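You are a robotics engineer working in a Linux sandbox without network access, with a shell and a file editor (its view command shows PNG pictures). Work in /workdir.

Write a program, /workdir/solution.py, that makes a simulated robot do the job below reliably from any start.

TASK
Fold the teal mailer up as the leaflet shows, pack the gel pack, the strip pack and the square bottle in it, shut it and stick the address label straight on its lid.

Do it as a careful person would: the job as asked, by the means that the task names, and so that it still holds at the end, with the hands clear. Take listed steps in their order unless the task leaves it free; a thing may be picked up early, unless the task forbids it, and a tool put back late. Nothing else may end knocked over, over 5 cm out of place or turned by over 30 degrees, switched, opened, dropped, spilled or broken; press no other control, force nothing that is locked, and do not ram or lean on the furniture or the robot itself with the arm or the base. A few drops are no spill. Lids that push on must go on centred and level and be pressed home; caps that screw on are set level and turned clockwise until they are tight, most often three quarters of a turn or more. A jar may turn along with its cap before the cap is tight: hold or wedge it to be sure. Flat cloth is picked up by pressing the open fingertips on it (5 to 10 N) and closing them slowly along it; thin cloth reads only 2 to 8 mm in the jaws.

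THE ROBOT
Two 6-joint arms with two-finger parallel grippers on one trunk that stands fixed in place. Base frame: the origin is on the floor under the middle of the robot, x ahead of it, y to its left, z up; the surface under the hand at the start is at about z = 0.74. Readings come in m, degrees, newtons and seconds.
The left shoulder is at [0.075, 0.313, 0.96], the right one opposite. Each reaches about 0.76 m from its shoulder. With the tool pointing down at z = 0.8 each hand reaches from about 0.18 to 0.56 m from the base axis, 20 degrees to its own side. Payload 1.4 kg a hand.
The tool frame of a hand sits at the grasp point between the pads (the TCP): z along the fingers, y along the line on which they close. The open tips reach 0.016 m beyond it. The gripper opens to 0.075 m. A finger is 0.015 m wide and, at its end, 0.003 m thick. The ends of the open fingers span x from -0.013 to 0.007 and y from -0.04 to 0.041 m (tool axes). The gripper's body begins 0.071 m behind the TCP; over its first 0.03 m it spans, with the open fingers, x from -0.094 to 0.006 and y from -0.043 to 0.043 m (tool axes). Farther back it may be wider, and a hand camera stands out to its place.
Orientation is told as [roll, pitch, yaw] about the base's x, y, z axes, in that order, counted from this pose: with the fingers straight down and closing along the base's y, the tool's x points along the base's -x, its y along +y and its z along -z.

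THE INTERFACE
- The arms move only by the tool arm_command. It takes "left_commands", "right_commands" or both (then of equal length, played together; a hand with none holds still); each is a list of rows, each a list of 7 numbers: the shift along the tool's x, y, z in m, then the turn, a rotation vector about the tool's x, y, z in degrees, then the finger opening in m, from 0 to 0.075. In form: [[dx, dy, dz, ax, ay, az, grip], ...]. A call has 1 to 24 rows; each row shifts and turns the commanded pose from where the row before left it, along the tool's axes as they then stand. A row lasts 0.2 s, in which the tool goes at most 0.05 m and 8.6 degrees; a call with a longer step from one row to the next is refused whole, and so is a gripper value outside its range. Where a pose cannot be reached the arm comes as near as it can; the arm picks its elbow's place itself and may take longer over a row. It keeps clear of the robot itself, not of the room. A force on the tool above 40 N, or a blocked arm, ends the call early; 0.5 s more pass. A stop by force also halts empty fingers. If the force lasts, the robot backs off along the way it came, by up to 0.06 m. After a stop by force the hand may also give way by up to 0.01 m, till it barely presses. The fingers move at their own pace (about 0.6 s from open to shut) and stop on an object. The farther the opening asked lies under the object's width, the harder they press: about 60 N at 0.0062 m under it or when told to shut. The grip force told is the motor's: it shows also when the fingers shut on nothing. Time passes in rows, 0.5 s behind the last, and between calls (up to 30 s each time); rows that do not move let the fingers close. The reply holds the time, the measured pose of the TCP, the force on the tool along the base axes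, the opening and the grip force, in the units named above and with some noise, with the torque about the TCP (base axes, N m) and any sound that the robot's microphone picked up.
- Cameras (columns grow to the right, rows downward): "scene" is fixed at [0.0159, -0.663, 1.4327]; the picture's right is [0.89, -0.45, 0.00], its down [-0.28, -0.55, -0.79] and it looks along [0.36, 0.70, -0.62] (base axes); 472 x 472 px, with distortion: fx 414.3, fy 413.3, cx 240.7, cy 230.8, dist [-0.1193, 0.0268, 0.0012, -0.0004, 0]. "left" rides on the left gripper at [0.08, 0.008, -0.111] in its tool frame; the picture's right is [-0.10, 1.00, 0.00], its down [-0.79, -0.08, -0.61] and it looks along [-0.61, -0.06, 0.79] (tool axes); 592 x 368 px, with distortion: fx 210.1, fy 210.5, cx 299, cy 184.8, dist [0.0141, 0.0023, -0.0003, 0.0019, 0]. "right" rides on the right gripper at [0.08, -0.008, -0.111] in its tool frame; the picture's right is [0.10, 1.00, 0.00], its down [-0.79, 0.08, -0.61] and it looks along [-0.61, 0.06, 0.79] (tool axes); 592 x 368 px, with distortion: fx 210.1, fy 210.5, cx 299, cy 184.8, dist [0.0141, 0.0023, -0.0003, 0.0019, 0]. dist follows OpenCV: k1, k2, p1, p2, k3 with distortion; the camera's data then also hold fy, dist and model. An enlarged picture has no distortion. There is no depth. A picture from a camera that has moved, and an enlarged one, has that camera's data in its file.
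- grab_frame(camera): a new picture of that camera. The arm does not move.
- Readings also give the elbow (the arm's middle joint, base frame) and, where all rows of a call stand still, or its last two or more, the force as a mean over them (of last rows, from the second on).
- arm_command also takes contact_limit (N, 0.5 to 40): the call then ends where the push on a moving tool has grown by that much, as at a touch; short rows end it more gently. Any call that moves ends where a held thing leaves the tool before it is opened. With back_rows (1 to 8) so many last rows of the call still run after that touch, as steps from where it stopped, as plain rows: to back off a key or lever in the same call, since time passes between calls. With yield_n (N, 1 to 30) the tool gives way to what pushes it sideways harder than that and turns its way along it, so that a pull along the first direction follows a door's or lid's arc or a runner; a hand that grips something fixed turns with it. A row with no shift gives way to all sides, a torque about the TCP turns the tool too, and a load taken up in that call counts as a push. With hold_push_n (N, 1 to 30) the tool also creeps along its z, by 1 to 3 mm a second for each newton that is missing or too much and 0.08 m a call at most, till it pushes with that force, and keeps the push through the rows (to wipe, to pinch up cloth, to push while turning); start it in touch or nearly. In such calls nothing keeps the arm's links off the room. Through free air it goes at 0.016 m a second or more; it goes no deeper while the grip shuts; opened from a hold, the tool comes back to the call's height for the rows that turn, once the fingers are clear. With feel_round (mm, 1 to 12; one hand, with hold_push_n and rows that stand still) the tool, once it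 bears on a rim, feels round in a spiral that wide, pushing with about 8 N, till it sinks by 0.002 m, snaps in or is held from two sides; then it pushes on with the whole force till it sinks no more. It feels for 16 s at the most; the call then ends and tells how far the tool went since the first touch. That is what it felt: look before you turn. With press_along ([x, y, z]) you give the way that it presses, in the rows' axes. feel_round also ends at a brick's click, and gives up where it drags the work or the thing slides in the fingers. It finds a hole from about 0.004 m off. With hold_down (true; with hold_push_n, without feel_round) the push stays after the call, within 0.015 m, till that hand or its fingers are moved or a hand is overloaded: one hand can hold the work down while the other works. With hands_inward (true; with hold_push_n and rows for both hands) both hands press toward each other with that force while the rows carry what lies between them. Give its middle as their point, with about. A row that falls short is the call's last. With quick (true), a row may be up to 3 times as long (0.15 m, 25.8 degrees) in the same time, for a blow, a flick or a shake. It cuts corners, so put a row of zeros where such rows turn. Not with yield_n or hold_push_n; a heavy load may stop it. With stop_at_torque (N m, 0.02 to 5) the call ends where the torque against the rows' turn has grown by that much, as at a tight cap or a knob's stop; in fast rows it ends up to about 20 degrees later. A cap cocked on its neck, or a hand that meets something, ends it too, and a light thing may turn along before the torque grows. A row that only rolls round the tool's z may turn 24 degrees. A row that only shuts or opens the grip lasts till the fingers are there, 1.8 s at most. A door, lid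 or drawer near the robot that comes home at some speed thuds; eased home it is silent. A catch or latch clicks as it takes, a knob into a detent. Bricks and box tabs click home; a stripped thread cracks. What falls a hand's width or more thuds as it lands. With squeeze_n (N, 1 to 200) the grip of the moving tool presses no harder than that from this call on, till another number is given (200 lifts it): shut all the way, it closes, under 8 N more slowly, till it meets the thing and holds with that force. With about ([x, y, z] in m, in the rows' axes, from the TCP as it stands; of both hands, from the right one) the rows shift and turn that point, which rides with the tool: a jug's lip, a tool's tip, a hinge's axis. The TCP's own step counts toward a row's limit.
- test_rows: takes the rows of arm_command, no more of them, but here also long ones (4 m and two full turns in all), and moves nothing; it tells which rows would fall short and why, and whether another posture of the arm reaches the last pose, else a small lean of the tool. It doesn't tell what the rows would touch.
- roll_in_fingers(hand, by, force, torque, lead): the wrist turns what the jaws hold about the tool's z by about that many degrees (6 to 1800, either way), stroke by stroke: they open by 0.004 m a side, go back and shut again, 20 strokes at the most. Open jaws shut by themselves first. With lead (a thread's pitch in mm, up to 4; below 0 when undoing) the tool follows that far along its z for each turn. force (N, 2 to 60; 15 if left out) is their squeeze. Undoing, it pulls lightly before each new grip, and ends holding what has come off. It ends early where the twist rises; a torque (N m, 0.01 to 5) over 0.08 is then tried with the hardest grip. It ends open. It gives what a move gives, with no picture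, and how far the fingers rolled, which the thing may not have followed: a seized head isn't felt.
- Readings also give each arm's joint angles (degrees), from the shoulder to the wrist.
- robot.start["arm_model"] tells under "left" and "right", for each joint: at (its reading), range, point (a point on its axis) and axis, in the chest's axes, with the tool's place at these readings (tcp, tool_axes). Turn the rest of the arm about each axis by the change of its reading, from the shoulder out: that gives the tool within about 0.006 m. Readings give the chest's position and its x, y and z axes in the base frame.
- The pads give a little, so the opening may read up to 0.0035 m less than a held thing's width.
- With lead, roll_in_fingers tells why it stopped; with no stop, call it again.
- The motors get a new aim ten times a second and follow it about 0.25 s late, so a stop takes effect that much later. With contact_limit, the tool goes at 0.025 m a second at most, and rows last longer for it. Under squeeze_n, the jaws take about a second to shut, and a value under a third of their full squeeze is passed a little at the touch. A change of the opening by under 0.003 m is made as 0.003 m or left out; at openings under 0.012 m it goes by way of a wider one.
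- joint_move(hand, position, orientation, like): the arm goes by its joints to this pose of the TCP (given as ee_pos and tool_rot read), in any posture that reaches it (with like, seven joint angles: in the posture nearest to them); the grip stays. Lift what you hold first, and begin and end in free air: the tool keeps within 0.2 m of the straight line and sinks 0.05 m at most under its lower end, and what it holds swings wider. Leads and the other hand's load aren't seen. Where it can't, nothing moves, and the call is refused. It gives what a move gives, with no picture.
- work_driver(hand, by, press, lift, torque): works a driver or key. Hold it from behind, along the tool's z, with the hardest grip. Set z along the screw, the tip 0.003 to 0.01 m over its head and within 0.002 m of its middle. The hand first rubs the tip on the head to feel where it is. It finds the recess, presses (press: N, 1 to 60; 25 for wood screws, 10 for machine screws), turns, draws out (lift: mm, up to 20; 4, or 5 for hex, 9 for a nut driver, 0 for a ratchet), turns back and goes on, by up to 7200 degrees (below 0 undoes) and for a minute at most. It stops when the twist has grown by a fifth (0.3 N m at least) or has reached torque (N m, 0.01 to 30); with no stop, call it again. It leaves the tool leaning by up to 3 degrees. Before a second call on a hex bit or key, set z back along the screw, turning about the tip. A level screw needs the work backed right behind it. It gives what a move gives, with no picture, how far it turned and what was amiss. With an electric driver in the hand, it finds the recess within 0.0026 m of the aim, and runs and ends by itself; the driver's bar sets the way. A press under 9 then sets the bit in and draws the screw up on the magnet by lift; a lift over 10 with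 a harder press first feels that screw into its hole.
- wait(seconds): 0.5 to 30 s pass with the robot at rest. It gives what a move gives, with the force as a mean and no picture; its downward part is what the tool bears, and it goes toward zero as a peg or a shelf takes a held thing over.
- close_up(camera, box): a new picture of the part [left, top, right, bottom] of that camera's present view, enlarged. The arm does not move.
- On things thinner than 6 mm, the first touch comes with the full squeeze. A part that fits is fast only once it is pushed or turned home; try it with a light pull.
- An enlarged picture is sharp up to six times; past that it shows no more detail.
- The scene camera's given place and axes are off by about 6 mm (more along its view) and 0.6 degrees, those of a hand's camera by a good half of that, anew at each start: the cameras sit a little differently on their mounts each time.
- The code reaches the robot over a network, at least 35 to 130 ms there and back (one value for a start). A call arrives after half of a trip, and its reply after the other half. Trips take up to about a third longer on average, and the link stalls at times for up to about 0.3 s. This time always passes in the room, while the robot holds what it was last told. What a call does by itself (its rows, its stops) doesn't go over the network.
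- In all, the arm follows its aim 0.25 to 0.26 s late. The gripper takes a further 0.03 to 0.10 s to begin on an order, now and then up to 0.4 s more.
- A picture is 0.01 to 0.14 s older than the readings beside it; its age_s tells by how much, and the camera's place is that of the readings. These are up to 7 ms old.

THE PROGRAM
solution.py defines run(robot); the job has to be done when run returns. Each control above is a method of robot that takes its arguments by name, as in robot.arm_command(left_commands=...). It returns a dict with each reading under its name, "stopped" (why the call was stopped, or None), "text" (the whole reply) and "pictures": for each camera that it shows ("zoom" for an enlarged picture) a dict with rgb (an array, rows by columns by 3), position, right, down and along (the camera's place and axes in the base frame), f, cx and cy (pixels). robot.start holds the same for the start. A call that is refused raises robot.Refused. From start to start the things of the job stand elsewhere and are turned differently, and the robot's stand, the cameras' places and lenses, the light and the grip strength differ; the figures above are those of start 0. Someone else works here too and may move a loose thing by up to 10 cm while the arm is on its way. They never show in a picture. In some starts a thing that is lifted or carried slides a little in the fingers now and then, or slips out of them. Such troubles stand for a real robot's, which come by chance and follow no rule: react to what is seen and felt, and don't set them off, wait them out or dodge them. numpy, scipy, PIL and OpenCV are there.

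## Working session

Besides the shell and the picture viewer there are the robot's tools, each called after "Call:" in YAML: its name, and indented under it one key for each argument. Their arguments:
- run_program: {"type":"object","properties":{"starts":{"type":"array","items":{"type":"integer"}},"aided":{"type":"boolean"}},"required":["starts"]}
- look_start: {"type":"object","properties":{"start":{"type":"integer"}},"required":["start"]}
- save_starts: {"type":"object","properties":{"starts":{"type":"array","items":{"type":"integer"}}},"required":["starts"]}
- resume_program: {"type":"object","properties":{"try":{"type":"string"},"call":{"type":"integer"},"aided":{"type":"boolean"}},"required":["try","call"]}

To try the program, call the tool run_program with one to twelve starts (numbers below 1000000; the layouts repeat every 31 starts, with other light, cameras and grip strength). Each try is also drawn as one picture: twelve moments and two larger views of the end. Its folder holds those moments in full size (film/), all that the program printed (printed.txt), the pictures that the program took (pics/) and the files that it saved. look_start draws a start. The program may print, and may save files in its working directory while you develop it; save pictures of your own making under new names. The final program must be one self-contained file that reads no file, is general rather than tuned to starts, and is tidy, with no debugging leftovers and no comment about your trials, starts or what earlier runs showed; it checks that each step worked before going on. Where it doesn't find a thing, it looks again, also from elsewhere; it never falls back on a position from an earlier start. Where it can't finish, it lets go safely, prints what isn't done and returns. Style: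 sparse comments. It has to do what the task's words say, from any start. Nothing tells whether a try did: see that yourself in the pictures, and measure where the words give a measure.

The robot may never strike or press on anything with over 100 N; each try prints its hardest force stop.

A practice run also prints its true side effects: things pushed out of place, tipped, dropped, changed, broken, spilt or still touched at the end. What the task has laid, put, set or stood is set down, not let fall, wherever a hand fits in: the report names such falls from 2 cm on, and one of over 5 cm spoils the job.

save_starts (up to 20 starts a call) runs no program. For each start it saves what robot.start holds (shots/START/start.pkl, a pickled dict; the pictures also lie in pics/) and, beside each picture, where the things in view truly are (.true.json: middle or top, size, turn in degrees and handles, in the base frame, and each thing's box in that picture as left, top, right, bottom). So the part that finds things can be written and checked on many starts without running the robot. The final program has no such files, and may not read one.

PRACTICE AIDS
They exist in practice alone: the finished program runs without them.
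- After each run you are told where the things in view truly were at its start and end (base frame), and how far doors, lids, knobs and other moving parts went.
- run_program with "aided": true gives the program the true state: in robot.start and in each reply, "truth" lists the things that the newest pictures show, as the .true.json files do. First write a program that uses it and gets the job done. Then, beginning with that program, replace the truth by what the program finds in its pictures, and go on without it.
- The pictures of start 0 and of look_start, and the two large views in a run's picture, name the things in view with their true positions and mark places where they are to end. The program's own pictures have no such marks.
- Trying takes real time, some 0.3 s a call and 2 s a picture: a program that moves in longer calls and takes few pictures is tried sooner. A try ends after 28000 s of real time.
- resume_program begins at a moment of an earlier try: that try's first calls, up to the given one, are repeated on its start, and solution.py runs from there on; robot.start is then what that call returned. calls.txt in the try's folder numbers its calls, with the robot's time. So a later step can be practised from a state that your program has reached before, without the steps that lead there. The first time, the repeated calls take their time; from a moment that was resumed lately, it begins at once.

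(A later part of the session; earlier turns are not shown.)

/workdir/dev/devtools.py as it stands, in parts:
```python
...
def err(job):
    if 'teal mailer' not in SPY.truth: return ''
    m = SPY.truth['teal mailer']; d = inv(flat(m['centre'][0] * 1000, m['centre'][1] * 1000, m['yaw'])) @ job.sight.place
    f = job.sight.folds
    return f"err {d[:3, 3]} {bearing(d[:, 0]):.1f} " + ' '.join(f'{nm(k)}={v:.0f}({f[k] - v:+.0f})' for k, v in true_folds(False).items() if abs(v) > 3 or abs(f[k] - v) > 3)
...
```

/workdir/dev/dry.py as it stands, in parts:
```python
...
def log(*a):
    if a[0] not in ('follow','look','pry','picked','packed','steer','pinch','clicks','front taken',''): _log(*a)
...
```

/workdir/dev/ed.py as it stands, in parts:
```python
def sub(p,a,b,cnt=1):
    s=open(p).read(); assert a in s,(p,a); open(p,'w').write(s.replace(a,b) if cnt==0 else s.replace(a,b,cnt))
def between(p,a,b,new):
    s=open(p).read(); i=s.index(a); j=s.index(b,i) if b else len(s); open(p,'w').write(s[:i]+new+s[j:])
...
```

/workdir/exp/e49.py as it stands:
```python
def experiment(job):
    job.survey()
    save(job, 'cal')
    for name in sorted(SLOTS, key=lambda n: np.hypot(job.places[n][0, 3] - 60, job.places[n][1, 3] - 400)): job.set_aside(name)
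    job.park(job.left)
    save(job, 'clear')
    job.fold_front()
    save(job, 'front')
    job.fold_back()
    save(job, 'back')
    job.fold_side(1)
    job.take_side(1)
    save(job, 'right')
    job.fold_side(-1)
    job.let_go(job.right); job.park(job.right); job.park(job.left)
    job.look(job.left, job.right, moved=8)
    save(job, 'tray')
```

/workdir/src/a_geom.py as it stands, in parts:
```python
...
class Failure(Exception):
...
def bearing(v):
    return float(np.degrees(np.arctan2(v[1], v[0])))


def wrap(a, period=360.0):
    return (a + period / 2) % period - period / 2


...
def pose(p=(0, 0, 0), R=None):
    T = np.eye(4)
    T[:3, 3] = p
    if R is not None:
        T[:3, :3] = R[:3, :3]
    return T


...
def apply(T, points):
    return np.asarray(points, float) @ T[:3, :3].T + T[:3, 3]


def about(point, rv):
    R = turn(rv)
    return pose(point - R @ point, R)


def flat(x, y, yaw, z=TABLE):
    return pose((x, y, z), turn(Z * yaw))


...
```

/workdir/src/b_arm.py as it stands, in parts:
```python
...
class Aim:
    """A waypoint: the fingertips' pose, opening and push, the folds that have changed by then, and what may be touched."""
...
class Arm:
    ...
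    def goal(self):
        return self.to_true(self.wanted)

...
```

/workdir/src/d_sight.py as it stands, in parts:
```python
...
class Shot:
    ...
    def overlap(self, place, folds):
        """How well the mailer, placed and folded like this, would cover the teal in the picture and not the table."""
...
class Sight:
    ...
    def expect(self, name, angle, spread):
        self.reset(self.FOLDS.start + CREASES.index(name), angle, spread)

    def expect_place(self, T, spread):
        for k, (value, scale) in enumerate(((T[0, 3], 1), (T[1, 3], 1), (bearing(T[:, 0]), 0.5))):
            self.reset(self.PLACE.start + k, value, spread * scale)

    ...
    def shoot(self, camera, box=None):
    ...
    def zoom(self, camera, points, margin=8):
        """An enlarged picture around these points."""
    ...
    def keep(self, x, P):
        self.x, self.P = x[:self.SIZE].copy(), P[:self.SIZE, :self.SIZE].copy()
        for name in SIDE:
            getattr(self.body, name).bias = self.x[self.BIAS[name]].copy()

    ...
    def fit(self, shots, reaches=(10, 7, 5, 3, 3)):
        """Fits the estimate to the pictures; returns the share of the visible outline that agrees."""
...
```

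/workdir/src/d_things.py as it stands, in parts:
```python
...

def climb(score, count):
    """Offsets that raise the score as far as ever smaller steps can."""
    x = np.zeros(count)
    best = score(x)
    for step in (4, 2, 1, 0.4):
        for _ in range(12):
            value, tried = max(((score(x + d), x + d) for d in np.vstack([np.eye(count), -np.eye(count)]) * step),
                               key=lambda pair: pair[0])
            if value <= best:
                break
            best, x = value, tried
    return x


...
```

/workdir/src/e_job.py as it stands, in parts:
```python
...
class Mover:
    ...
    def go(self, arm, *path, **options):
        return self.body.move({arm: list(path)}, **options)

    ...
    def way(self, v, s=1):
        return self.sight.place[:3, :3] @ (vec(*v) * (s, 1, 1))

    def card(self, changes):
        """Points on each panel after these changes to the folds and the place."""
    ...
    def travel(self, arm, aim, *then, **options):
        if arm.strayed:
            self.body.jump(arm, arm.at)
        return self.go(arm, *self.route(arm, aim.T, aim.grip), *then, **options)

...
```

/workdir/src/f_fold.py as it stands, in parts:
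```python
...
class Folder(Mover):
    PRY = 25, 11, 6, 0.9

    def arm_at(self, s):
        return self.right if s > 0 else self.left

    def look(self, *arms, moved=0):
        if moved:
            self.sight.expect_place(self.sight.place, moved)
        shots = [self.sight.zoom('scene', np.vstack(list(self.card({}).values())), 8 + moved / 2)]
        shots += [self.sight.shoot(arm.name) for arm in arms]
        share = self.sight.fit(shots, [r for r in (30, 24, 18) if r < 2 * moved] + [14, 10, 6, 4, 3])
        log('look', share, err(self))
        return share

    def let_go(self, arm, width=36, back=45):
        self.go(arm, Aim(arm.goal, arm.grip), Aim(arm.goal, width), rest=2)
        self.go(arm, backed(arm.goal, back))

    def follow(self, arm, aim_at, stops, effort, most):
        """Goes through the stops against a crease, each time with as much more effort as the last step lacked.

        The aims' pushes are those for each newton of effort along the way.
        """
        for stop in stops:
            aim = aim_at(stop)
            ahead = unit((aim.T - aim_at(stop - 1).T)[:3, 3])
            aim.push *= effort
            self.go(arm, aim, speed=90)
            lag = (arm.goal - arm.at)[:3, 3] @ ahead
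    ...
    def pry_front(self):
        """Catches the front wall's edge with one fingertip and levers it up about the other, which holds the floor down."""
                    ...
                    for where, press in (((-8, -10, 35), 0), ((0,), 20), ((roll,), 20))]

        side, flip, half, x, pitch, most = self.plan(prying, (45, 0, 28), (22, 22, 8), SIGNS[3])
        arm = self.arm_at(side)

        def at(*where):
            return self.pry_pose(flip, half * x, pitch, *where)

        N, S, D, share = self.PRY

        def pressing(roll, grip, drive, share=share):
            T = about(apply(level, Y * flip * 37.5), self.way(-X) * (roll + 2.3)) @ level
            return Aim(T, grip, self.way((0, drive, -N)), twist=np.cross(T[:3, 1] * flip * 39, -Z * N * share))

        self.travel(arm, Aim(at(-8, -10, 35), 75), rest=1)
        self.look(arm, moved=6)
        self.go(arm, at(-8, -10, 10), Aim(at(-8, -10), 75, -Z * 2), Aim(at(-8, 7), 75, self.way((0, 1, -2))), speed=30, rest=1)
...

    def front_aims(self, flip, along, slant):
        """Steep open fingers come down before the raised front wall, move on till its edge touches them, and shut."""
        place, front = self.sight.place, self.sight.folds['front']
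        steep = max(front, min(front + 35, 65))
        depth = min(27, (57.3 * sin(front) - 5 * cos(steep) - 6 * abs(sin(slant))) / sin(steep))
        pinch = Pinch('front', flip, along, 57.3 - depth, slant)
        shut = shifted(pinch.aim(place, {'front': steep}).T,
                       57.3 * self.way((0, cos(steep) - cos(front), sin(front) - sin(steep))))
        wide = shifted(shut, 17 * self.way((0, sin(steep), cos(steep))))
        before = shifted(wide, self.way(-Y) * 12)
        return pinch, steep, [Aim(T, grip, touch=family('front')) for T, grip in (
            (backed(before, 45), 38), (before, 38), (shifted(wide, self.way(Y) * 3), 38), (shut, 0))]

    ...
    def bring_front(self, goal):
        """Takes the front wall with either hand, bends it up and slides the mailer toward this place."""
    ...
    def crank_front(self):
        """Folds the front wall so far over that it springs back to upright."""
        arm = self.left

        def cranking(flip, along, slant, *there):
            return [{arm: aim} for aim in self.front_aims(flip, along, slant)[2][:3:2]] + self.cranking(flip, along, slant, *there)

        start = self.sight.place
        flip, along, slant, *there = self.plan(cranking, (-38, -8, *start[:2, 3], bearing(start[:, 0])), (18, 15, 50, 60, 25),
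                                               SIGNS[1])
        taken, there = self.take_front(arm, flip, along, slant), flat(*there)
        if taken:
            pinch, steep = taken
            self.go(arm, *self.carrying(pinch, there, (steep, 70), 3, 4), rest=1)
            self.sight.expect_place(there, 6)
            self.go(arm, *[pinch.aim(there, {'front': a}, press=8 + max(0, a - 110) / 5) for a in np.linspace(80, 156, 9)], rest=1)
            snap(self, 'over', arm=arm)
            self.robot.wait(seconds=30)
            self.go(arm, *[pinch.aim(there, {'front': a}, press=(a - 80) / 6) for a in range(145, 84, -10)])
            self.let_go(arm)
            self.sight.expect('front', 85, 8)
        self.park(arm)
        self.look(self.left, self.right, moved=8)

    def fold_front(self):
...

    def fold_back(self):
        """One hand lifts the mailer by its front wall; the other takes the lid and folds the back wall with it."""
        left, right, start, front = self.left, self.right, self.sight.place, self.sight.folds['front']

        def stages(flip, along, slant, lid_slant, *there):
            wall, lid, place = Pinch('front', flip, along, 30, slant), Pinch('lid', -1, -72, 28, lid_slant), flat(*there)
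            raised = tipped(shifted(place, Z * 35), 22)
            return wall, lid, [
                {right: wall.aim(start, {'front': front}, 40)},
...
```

```bash
cd /workdir; cat dev/devtools.py dev/dry.py dev/dryall.sh dev/build.py dev/ed.py
```

```text
import pickle, time, traceback
np.set_printoptions(precision=1, suppress=True, linewidth=200)
_LOG = open('log.txt', 'w')
class Spy:
    def __init__(self, robot):
        self.r = robot; self.start = robot.start; self.Refused = robot.Refused; self.n = 0; self.base = 0; self.truth = {}; self.last = robot.start
        self.take(robot.start)
    def take(self, r):
        self.fresh = {t['name']: t for t in r.get('truth', [])}
        self.truth.update(self.fresh)
    def __getattr__(self, name):
        def call(**k):
            self.n += 1
            r = getattr(self.r, name)(**k)
            self.take(r)
            if 'clock' in r: self.last = r
            odd = [l for l in r['text'].split('\n') if not l.startswith(('left_', 'right_', 'chest', 'clock', 'right joints', 'left joints')) and 'times; it has' not in l and 'stops so far' not in l and l.strip()]
            if (odd or r['stopped']) and name not in ('grab_frame',): log('   !', name, (r['stopped'] or '')[:70], [o[:150] for o in odd if not o.startswith('stopped')])
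            return r
        return call
SPY = None
def log(*a):
    a = [round(float(v), 2) if isinstance(v, (float, np.floating)) else v for v in a]
    print(f'[{SPY.n}]' if SPY else '', *a, file=_LOG, flush=True)
SHORT = {'teal mailer ' + k: v for k, v in {'front wall': 'front', 'back wall': 'back', 'lid': 'lid', 'tuck flap': 'flap'}.items()}
for _s, _n in ((1, 'right'), (-1, 'left')):
    for _k, _v in {'front ear': 'front ear', 'back ear': 'back ear', 'lid wing': 'wing', 'outer wall': 'outer', 'wall top': 'top', 'inner wall': 'inner'}.items():
        SHORT[f'teal mailer {_n} {_k}'] = (_v, _s)
def nm(n): return n if isinstance(n, str) else {'front ear': 'fe', 'back ear': 'be', 'wing': 'w', 'outer': 'o', 'top': 't', 'inner': 'i'}[n[0]] + 'LR'[n[1] > 0]
def true_folds(fresh=True): return {SHORT[k]: t['now'] for k, t in (SPY.fresh if fresh else SPY.truth).items() if k in SHORT}
def truth_line():
    m = SPY.truth.get('teal mailer')
    if not m: return ''
    return f"{m['centre']} {m['yaw']} t{m['tilt']} " + ' '.join(f'{nm(k)}={v:.0f}' for k, v in true_folds().items() if abs(v) > .5)
def state(job, arm):
    B = inv(job.sight.place)
    return f"{arm.name[0]} at {apply(B, arm.at[:3, 3])} goal {apply(B, arm.goal[:3, 3])} F {B[:3, :3] @ arm.force} w {arm.width:.1f}"
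def snap(job, tag, cams=('scene',), focus=None, arm=None):
    got = {}
    for cam in cams:
        if cam == 'scene':
            c, r = focus or ((0, 40, 40), 170)
            shot = job.sight.zoom('scene', apply(job.sight.place, vec(*c) + r * np.vstack([np.eye(3), -np.eye(3)]) * (1, 1, .6)), 0)
        else: shot = job.sight.shoot(cam)
        got.update(SPY.fresh)
        im = np.ascontiguousarray(shot.rgb[..., ::-1]).astype('u1')
        if cam != 'scene': im = np.ascontiguousarray(im[::-1, ::-1])
        cv2.imwrite(f's{SPY.n:03d}_{tag}.jpg', im)
    SPY.fresh = got
    log(tag, truth_line(), '|', state(job, arm) if arm else '')
def save(job, tag):
    d = {k: v for k, v in vars(job).items() if k not in ('robot', 'body', 'left', 'right', 'sight', 'cards', 'finder')}
    d = {k: ('Pinch', v.name, v.flip, v.along, v.radius, v.slant) if isinstance(v, Pinch) else v for k, v in d.items()}
    pickle.dump(dict(n=SPY.n + SPY.base, job=d, left=vars(job.left), right=vars(job.right), x=job.sight.x, P=job.sight.P, mount=job.sight.mount,
                     pictures={c: {**p, 'rgb': np.asarray(p['rgb']).shape} for c, p in SPY.start['pictures'].items()}), open(f'state_{tag}.pkl', 'wb'))
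    log('SAVED', tag)
def restore(blob):
    import base64
    d = pickle.loads(base64.b64decode(blob))
    SPY.base = d['n']
    r = SPY.wait(seconds=0.5)
    SPY.start = {**r, 'pictures': {c: {**p, 'rgb': np.zeros(p['rgb'], 'u1')} for c, p in d['pictures'].items()}}
    job = Job(SPY)
    vars(job).update({k: Pinch(*v[1:]) if isinstance(v, tuple) and v[:1] == ('Pinch',) else v for k, v in d['job'].items()}); vars(job.left).update(d['left']); vars(job.right).update(d['right'])
    job.sight.mount = d['mount']; job.sight.keep(d['x'], d['P']); job.body.note(r)
    return job
def run(robot):
    global SPY
    SPY = Spy(robot); t0 = time.time()
    try:
        experiment(restore(BLOB) if BLOB else Job(SPY))
    except Exception:
        log(traceback.format_exc()); print('EXC')
    log('real', time.time() - t0, 'cpu', time.process_time())
import os
START = int(os.getcwd().split('start')[-1]) if 'start' in os.getcwd() else 0
def ang(*names): f = true_folds(); return ','.join(f'{f[n]:.0f}' if n in f else '?' for n in names)
def tf(name): return true_folds(False).get(name, 0)
def sync(job, place=True, cam='scene'):
    """take the folds (and the place if it has moved) from the truth"""
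    for k, v in true_folds(False).items(): job.sight.expect(k, v, 3)
    m = SPY.truth['teal mailer']; T = flat(m['centre'][0] * 1000, m['centre'][1] * 1000, m['yaw'])
    d = inv(job.sight.place) @ T
    if np.linalg.norm(d[:2, 3]) > 4 or abs(bearing(d[:, 0])) > 1.6: job.sight.expect_place(T, 3); log('moved', d[:2, 3], bearing(d[:, 0]))
def wrench(job, arm):
    q = inverse(arm.side, arm.read)[0]; given = inverse(arm.side, arm.sent)[0] - q
    tau = (given - FRICTION * arm.slack) * STIFFNESS
    W = np.array([rotvec(forward(arm.side, q + d) @ inv(forward(arm.side, q))) for d in np.eye(6) / 100]) * 100
    s = np.linalg.lstsq(np.c_[levers(arm.side, q), W * 100] / (STIFFNESS * FRICTION)[:, None], tau / (STIFFNESS * FRICTION), rcond=0.02)[0]
    B = job.sight.place[:3, :3].T
    return f"F{B @ s[:3]} M{(B @ s[3:] * 10).round()}cNm ft{(B @ SPY.last[arm.name + '_ft_torque'] * 100).round()} dR{B @ rotvec(arm.goal @ inv(arm.at))} dp{B @ (arm.goal - arm.at)[:3, 3]} w{arm.width:.1f}"
def look(job, cam, spread=6):
    S = job.sight; shot = S.shoot(cam); old = S.place
    for k, v in true_folds(False).items(): S.expect(k, v, 2)
    S.expect_place(S.place, spread); r = S.fit([shot], (14, 10, 6, 4, 3)); d = inv(old) @ S.place
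    log('look', cam, r, d[:3, 3], bearing(d[:, 0]))
def true_things(job, edge):
    job.edge = edge
    for n, size in (('gel pack', (90, 48, 17)), ('strip pack', (85, 36, 17)), ('square bottle', (85, 30, 30))):
        t = SPY.truth.get(n)
        if t: job.things[n] = solid(pose(np.array(t['centre']) * 1000, turn(Z * t['yaw'])), size)
    t = SPY.truth['address label']; T = pose(np.array(t['centre']) * 1000, turn(Z * t['yaw']))
    job.things['feeder'] = solid(T @ pose((0, 25, -37)), (120, 143, 75), 15)
def err(job):
    if 'teal mailer' not in SPY.truth: return ''
    m = SPY.truth['teal mailer']; d = inv(flat(m['centre'][0] * 1000, m['centre'][1] * 1000, m['yaw'])) @ job.sight.place
    f = job.sight.folds
    return f"err {d[:3, 3]} {bearing(d[:, 0]):.1f} " + ' '.join(f'{nm(k)}={v:.0f}({f[k] - v:+.0f})' for k, v in true_folds(False).items() if abs(v) > 3 or abs(f[k] - v) > 3)
def why(job, scenes):
    out = []; R = job.room(scenes); k = 0
    for i, scene in enumerate(scenes):
        parts = job.obstacles({k: v for aim in scene.values() for k, v in aim.folds.items()})
        for arm, aim in scene.items():
            for c in np.nonzero(R[k] < job.ROOM * 0.6)[0]:
                what = ['reach', 'table', 'trunk', 'casing', 'finger', 'arms'][c]
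                me = Posture(arm.side, aim.T, aim.grip)
                if c == 3: what += ':' + min((g, nm(n) if n in PANELS else str(n), w) for n, p in parts.items() for g, w in ((hand_gaps(aim.T, aim.grip, p)[0], ''), (me.link_gap(p), '*')))[1]
                if c == 4: what += ':' + min((hand_gaps(aim.T, aim.grip, p)[1], nm(n) if n in PANELS else str(n)) for n, p in parts.items() if n not in aim.touch)[1]
                if c == 0: what += str(inverse(arm.side, aim.T)[0].round())
                out.append(f'{i}{arm.name[0]}.{what}={R[k, c]:.0f}')
            k += 1
    return ' '.join(out[:8])
def off(name, place):
    t = SPY.truth.get(name)
    if place is None or not t: return ''
    return f"at {place[:3, 3] - Z * TABLE} off {place[:2, 3] - np.array(t['centre'][:2]) * 1000} {wrap(bearing(place[:, 0]) - t['yaw'], 360 if name == LABEL else 180):.1f}"
def keep_shots(job, tag, shots):
    out = [dict(camera=s.camera, picture={**s.picture, 'rgb': cv2.imencode('.png', np.asarray(s.picture['rgb']))[1]}, hands=s.hands, T=s.T) for s in shots]
    pickle.dump(dict(shots=out, truth=dict(SPY.truth), x=job.sight.x, P=job.sight.P, mount=job.sight.mount), open(f'shots_{SPY.n:03d}_{tag}.pkl', 'wb'))
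#END
"""dry.py exp/eN.py state.pkl : runs an experiment with a perfect fake robot"""
import sys,time
exec(open('/workdir/dev/lib.py').read())
job=offline(sys.argv[2]) if sys.argv[2].endswith("pkl") else layout(int(sys.argv[2])) if sys.argv[2].isdigit() else blank(*eval(sys.argv[2]))
class Fake:
    start=job.robot.start; Refused=RuntimeError; t=0; truth={}; n=0; last=start
    def arm_command(self,**k): Fake.t+=.6+.2*len(k.get('left_commands') or k.get('right_commands')); return dict(stopped=None,text='')
    def wait(self,seconds): Fake.t+=seconds
    def joint_move(self,**k): return dict(stopped=None,text='')
    def grab_frame(self,camera): return self.start
    def close_up(self,camera,box): return dict(pictures=dict(zoom=self.start['pictures'][camera]))
SPY=job.robot=job.body.robot=job.sight.robot=Fake()
WIDTH=[4]
Packer.spot=lambda s,n:True
Packer.holds=lambda s,n:True
_pry=Folder.pry_front
def _p(s):
    WIDTH[0]=70; _pry(s); WIDTH[0]=4
Folder.pry_front=_p
def _note(self,r):
    self.clicks+=1
    for a in (self.left,self.right): a.read=a.wanted; a.width=a.grip if a.grip>8 else WIDTH[0]
    return r
Body.note=_note
Sight.fit=lambda self,*a,**k:1
Shot.overlap=lambda self,place,folds:-abs(folds['front']-52)
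_move=Body.move
def _mv(self,paths,**k):
    if '-v' in sys.argv:
        n=max(map(len,paths.values()))
        sc=[{a:(lambda m:m if isinstance(m,Aim) else Aim(m))(p[min(i,len(p)-1)]) for a,p in paths.items()} for i in range(n)]
        for s in sc:
            for a,m in s.items():
                if m.grip is None: s[a]=Aim(m.T,a.grip,m.push,m.folds)
        print('   move',sys._getframe(1).f_back.f_lineno,[a.name for a in paths],job.room(sc).min(0).round())
    return _move(self,paths,**k)
Body.move=_mv
exec('def why'+open('/workdir/dev/devtools.py').read().split('def why')[1].split('#END')[0])
exec('def nm'+open('/workdir/dev/devtools.py').read().split('def nm')[1].split('\n')[0])
START=0;tf=lambda n:0;Mover.survey=lambda s:None
snap=lambda *a,**k:None
keep_shots=off=err=truth_line=state=wrench=ang=lambda *a,**k:''
def true_things(job,edge): job.edge=edge
def save(job,tag):
    d={k:('Pinch',v.name,v.flip,v.along,v.radius,v.slant) if isinstance(v,Pinch) else v for k,v in vars(job).items() if k not in ('robot','body','left','right','sight','cards','finder')}
    pickle.dump(dict(n=0,job=d,left=vars(job.left),right=vars(job.right),x=job.sight.x,P=job.sight.P,mount=job.sight.mount),open(f'/tmp/dry_{tag}.pkl','wb'))
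_log=log
def log(*a):
    if a[0] not in ('follow','look','pry','picked','packed','steer','pinch','clicks','front taken',''): _log(*a)
exec(open(sys.argv[1]).read())
t0=time.time()
try: experiment(job)
finally: print('robot time',round(Fake.t),'cpu',round(time.time()-t0,1))
#!/bin/bash
# usage: dryall.sh exp threshold [layouts]
cd /workdir; e=$1; th=$2; shift; shift
export OMP_NUM_THREADS=1 OPENBLAS_NUM_THREADS=1
echo ${@:-$(seq 0 30)} | tr ' ' '\n' | xargs -P2 -I{} sh -c "python3 dev/dry.py $e {} > /tmp/dry_{}.txt 2>&1"
for k in ${@:-$(seq 0 30)}; do python3 - $k $th <<'P'
import sys,re
k,th=sys.argv[1],float(sys.argv[2]); L=open(f'/tmp/dry_{k}.txt').read().split('\n'); out=[]
for l in L:
    m=re.match(r'plan (\w+) \[(.*?)\] \[.*?\] ([\d.]+) ?(.*)',l)
    if m and float(m[3])>th: out.append(f"{m[1]}[{' '.join(m[2].replace('.','').split())}] {m[3]} {m[4]}")
    elif l.startswith('route') and float(l.split()[2])>3*th: out.append(re.sub(' +',' ',l))
    elif re.match(r'\w*(Failure|Error)',l): out.append('!! '+l)
print(k,'|'.join(out)[:600], '' if any('!!' in o for o in out) else L[-2][11:])
P
done
import sys,glob,base64,pickle
src=''.join(open(f).read() for f in sorted(glob.glob('src/*.py')))
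blob=None
if len(sys.argv)>2:
    raw=open(sys.argv[2],'rb').read();blob=base64.b64encode(raw);print('resume at call',pickle.loads(raw)['n'])
open('solution.py','w').write(src+open('dev/devtools.py').read()+f'\nBLOB={blob!r}\n'+open(sys.argv[1]).read())
compile(open('solution.py').read(),'s','exec')
def sub(p,a,b,cnt=1):
    s=open(p).read(); assert a in s,(p,a); open(p,'w').write(s.replace(a,b) if cnt==0 else s.replace(a,b,cnt))
def between(p,a,b,new):
    s=open(p).read(); i=s.index(a); j=s.index(b,i) if b else len(s); open(p,'w').write(s[:i]+new+s[j:])
A,B,M,R,D,E,F=('/workdir/src/'+n+'.py' for n in 'a_geom b_arm c_model c_room d_sight e_job f_fold'.split())
G='/workdir/src/g_lid.py'
```

```bash
cd /workdir; cat > /tmp/p.py <<'E'
exec(open('/workdir/dev/ed.py').read())
sub(F,"    PRY = 25, 11, 6, 0.9\n\n","")
between(F,"    def look(self, *arms, moved=0):","    def let_go(",'''    def look(self, *arms, moved=0):
        """Fits the mailer to new pictures; searches for it where it doesn't lie as expected."""
        sight, best = self.sight, (-1,)
        if moved:
            sight.expect_place(sight.place, moved)
        before = sight.x.copy(), sight.P.copy()
        for _ in range(3):
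            shots = [sight.zoom('scene', np.vstack(list(self.card({}).values())), 8 + moved / 2)]
            shots += [sight.shoot(arm.name) for arm in arms]
            share = sight.fit(shots, [r for r in (30, 24, 18) if r < 2 * moved] + [14, 10, 6, 4, 3])
            best = max(best, (share, sight.x.copy(), sight.P.copy()), key=lambda fit: fit[0])
            place, folds = sight.place, sight.folds
            offset = climb(lambda d: sum(shot.overlap(place @ flat(*d * (6, 6, 3), 0), folds) for shot in shots), 3, (4, 2, 1))
            log('look', share, offset, err(self))
            if np.linalg.norm(offset) < (3 if share > 0.4 else 1):
                break
            sight.keep(*before)
            sight.expect_place(place @ flat(*offset * (6, 6, 3), 0), 12)
            moved = max(moved, 12)
        sight.keep(*best[1:])
        return best[0]

''')
sub('/workdir/src/d_things.py',"def climb(score, count):","def climb(score, count, steps=(4, 2, 1, 0.4)):")
sub('/workdir/src/d_things.py',"for step in (4, 2, 1, 0.4):","for step in steps:")
between(F,"        N, S, D, share = self.PRY","    def front_aims(",'''        def pressing(roll, grip, drive=6, press=25, share=1.0):
            T = about(apply(level, Y * flip * 37.5), self.way(-X) * (roll + 2.3)) @ level
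            return Aim(T, grip, self.way((0, drive, -press)), twist=np.cross(T[:3, 1] * flip * 39, -Z * press * share))

        self.travel(arm, Aim(at(-8, -10, 35), 75), rest=1)
        self.look(arm, moved=6)
        self.go(arm, at(-8, -10, 10), Aim(at(-8, -10), 75, -Z * 2), Aim(at(-8, 7), 75, self.way((0, 1, -2))), speed=30, rest=1)
        cramped = 245 - apply(self.sight.place, Y * -111)[0]
        if cramped > 15:
            self.go(arm, Aim(at(-8, cramped + 10), 75, self.way((0, 1, -2))), at(-8, cramped, 40), speed=40)
            self.sight.expect_place(self.sight.place @ pose(Y * (cramped + 8)), 1)
            return self.look(arm, moved=16)
        shift = (arm.at - at(-8))[:3, 3] @ self.way(Y)
        self.go(arm, Aim(at(-2.3, shift), 75, self.way((0, 1.5, -16))), speed=30, rest=2)
        level, reached = arm.at, 0
        self.go(arm, pressing(-2.3, 75, share=0.9), rest=1)
        self.go(arm, pressing(-2.3, 0, share=0.9), rest=3, squeeze_n=11)
        for roll, press in ((3, 25), (8, 24), (14, 22), (20, 22), (most, 22)):
            if self.go(arm, pressing(roll, 0, press=press), spin=20)['stopped'] or arm.width < 50:
                break
            reached = roll
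        log('pry', reached, arm.width)
        self.go(arm, Aim(pressing(reached, 0).T, 75, -Z * 12), rest=3, squeeze_n=200)
        self.go(arm, pressing(reached, 0).T, at(0, -5, 45))
        front = self.sight.folds['front']
        self.sight.expect('front', max(front, 0.5 * (front + 1.2 * reached - 8)), 5)
        self.sight.expect_place(self.sight.place @ pose(Y * max(0, shift)), 1)
        self.look(arm, moved=8)

''')
sub(F,"""            self.sight.expect('front', 85, 8)
""","""            self.sight.expect('front', 85, 8)
            for s in (1, -1):
                self.sight.expect(('front ear', s), -28, 8)
""")
between(F,"        for _ in range(12):\n            place, front","    def fold_back(",'''        for attempt in itertools.count():
            place, front = self.sight.place, self.sight.folds['front']
            if front > 75:
                return
            if attempt > 14:
                raise Failure('the front wall does not stay up')
            if front < max(12, 20 - attempt):
                self.pry_front()
            elif front < 38 or np.linalg.norm(place[:2, 3] - goal[:2]) > 50 or abs(wrap(bearing(place[:, 0]) - goal[2])) > 20:
                self.bring_front(goal)
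            else:
                self.crank_front()

''')
E
python3 /tmp/p.py; sed -i 's/^Shot.overlap=.*/Shot.overlap=lambda self,place,folds:-abs(folds["front"]-52)/' dev/dry.py; python3 dev/dry.py exp/e49.py 6 2>&1 | cut -c1-150 | tail -40; python3 dev/build.py exp/e49.py
```

```text
plan moving [ 0.  0. 10.] [ 44.  49. 183.  50.  23.  50.] 0.0 
plan moving [  0. 180.  10.] [  9.  49. 275.  50.  41.  50.] 0.0 
plan moving [ 0.  0. 15.] [  6.  53. 112.  50.  24.  50.] 0.0 
plan cranking [  1. -39. -10. 448. -35. -42.] [10. 15. 67. 50. 50. 45.] 0.0 
plan prying [ 1. -1.  1. 45.  0. 28.] [ 11.  34. 101.  50.  50.  50.] 0.0 
plan prying [ 1. -1.  1. 45.  0. 28.] [  9.  34. 108.  50.  50.  50.] 0.0 
plan bringing [  1.  -1.   1.  42.   0. 448. -35. -42.] [11. 29. 52. 50. 50. 50.] 0.0 
plan cranking [  1. -39.  -8. 447. -31. -41.] [ 6. 15. 70. 50. 50. 16.] 0.04 
plan lifting [ -1.  43.  10. -71. 459. -31. -41.] [ 6.  8. 20.  4. 19. 50.] 1.09 1l.casing:wL=4 2l.casing:wL=4
plan holding [ 0. 33. -3.  1. 20. 88.] [ 20.   6. 119.   4.   5.  47.] 1.39 0l.table=6 0l.casing:wL=4 1l.casing:wL=4
plan working [ 33. 428.  42. -77.] [  5.  14. 126.   4.   3.  50.] 2.12 0l.casing:wL=4 1l.casing:wL=4 2l.casing:wL=4 3l.casing:wL=4
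plan sweeping [ 28.   0. 160.   0. 150.] [ 13.  32. 121.  30.  14.  50.] 0.0 
plan sweeping [ 37.  -2. 177.   0. 146.] [ 11.  14. 235.  12.   6.  50.] 0.0 
plan pushing [ 70.   0.  15. 130.] [  8.  70. 125.  50.  17.  50.] 0.0 
plan rolling [-0. 30.] [ 25.  36. 130.   9.   2.  50.] 0.61 2r.finger:flap=3 3r.finger:wR=2
plan taking [-10. -25.] [ 63.  72. 121.   9.   3.  50.] 0.17 
plan working [ 37. 435.  26. -95.] [15. 14. 75.  3.  1. 30.] 2.94 0r.finger:wR=1 1r.finger:wR=1 2r.finger:wR=1 3l.casing:wL=3 3r.finger:wR=1
plan sweeping [ 28.   0. 160.   0. 150.] [ 14.  32. 104.  30.  14.  44.] 0.0 
plan sweeping [ 38.  -0. 180.  -1. 140.] [ 13.  12. 219.   9.   5.  50.] 0.08 
plan pushing [ 70.   0.  15. 130.] [  9.  70. 119.  50.  17.  27.] 0.0 
plan rolling [-1. 34.] [ 30.  36. 114.  15.   3.  28.] 0.12 
robot time 408 cpu 17.6
```

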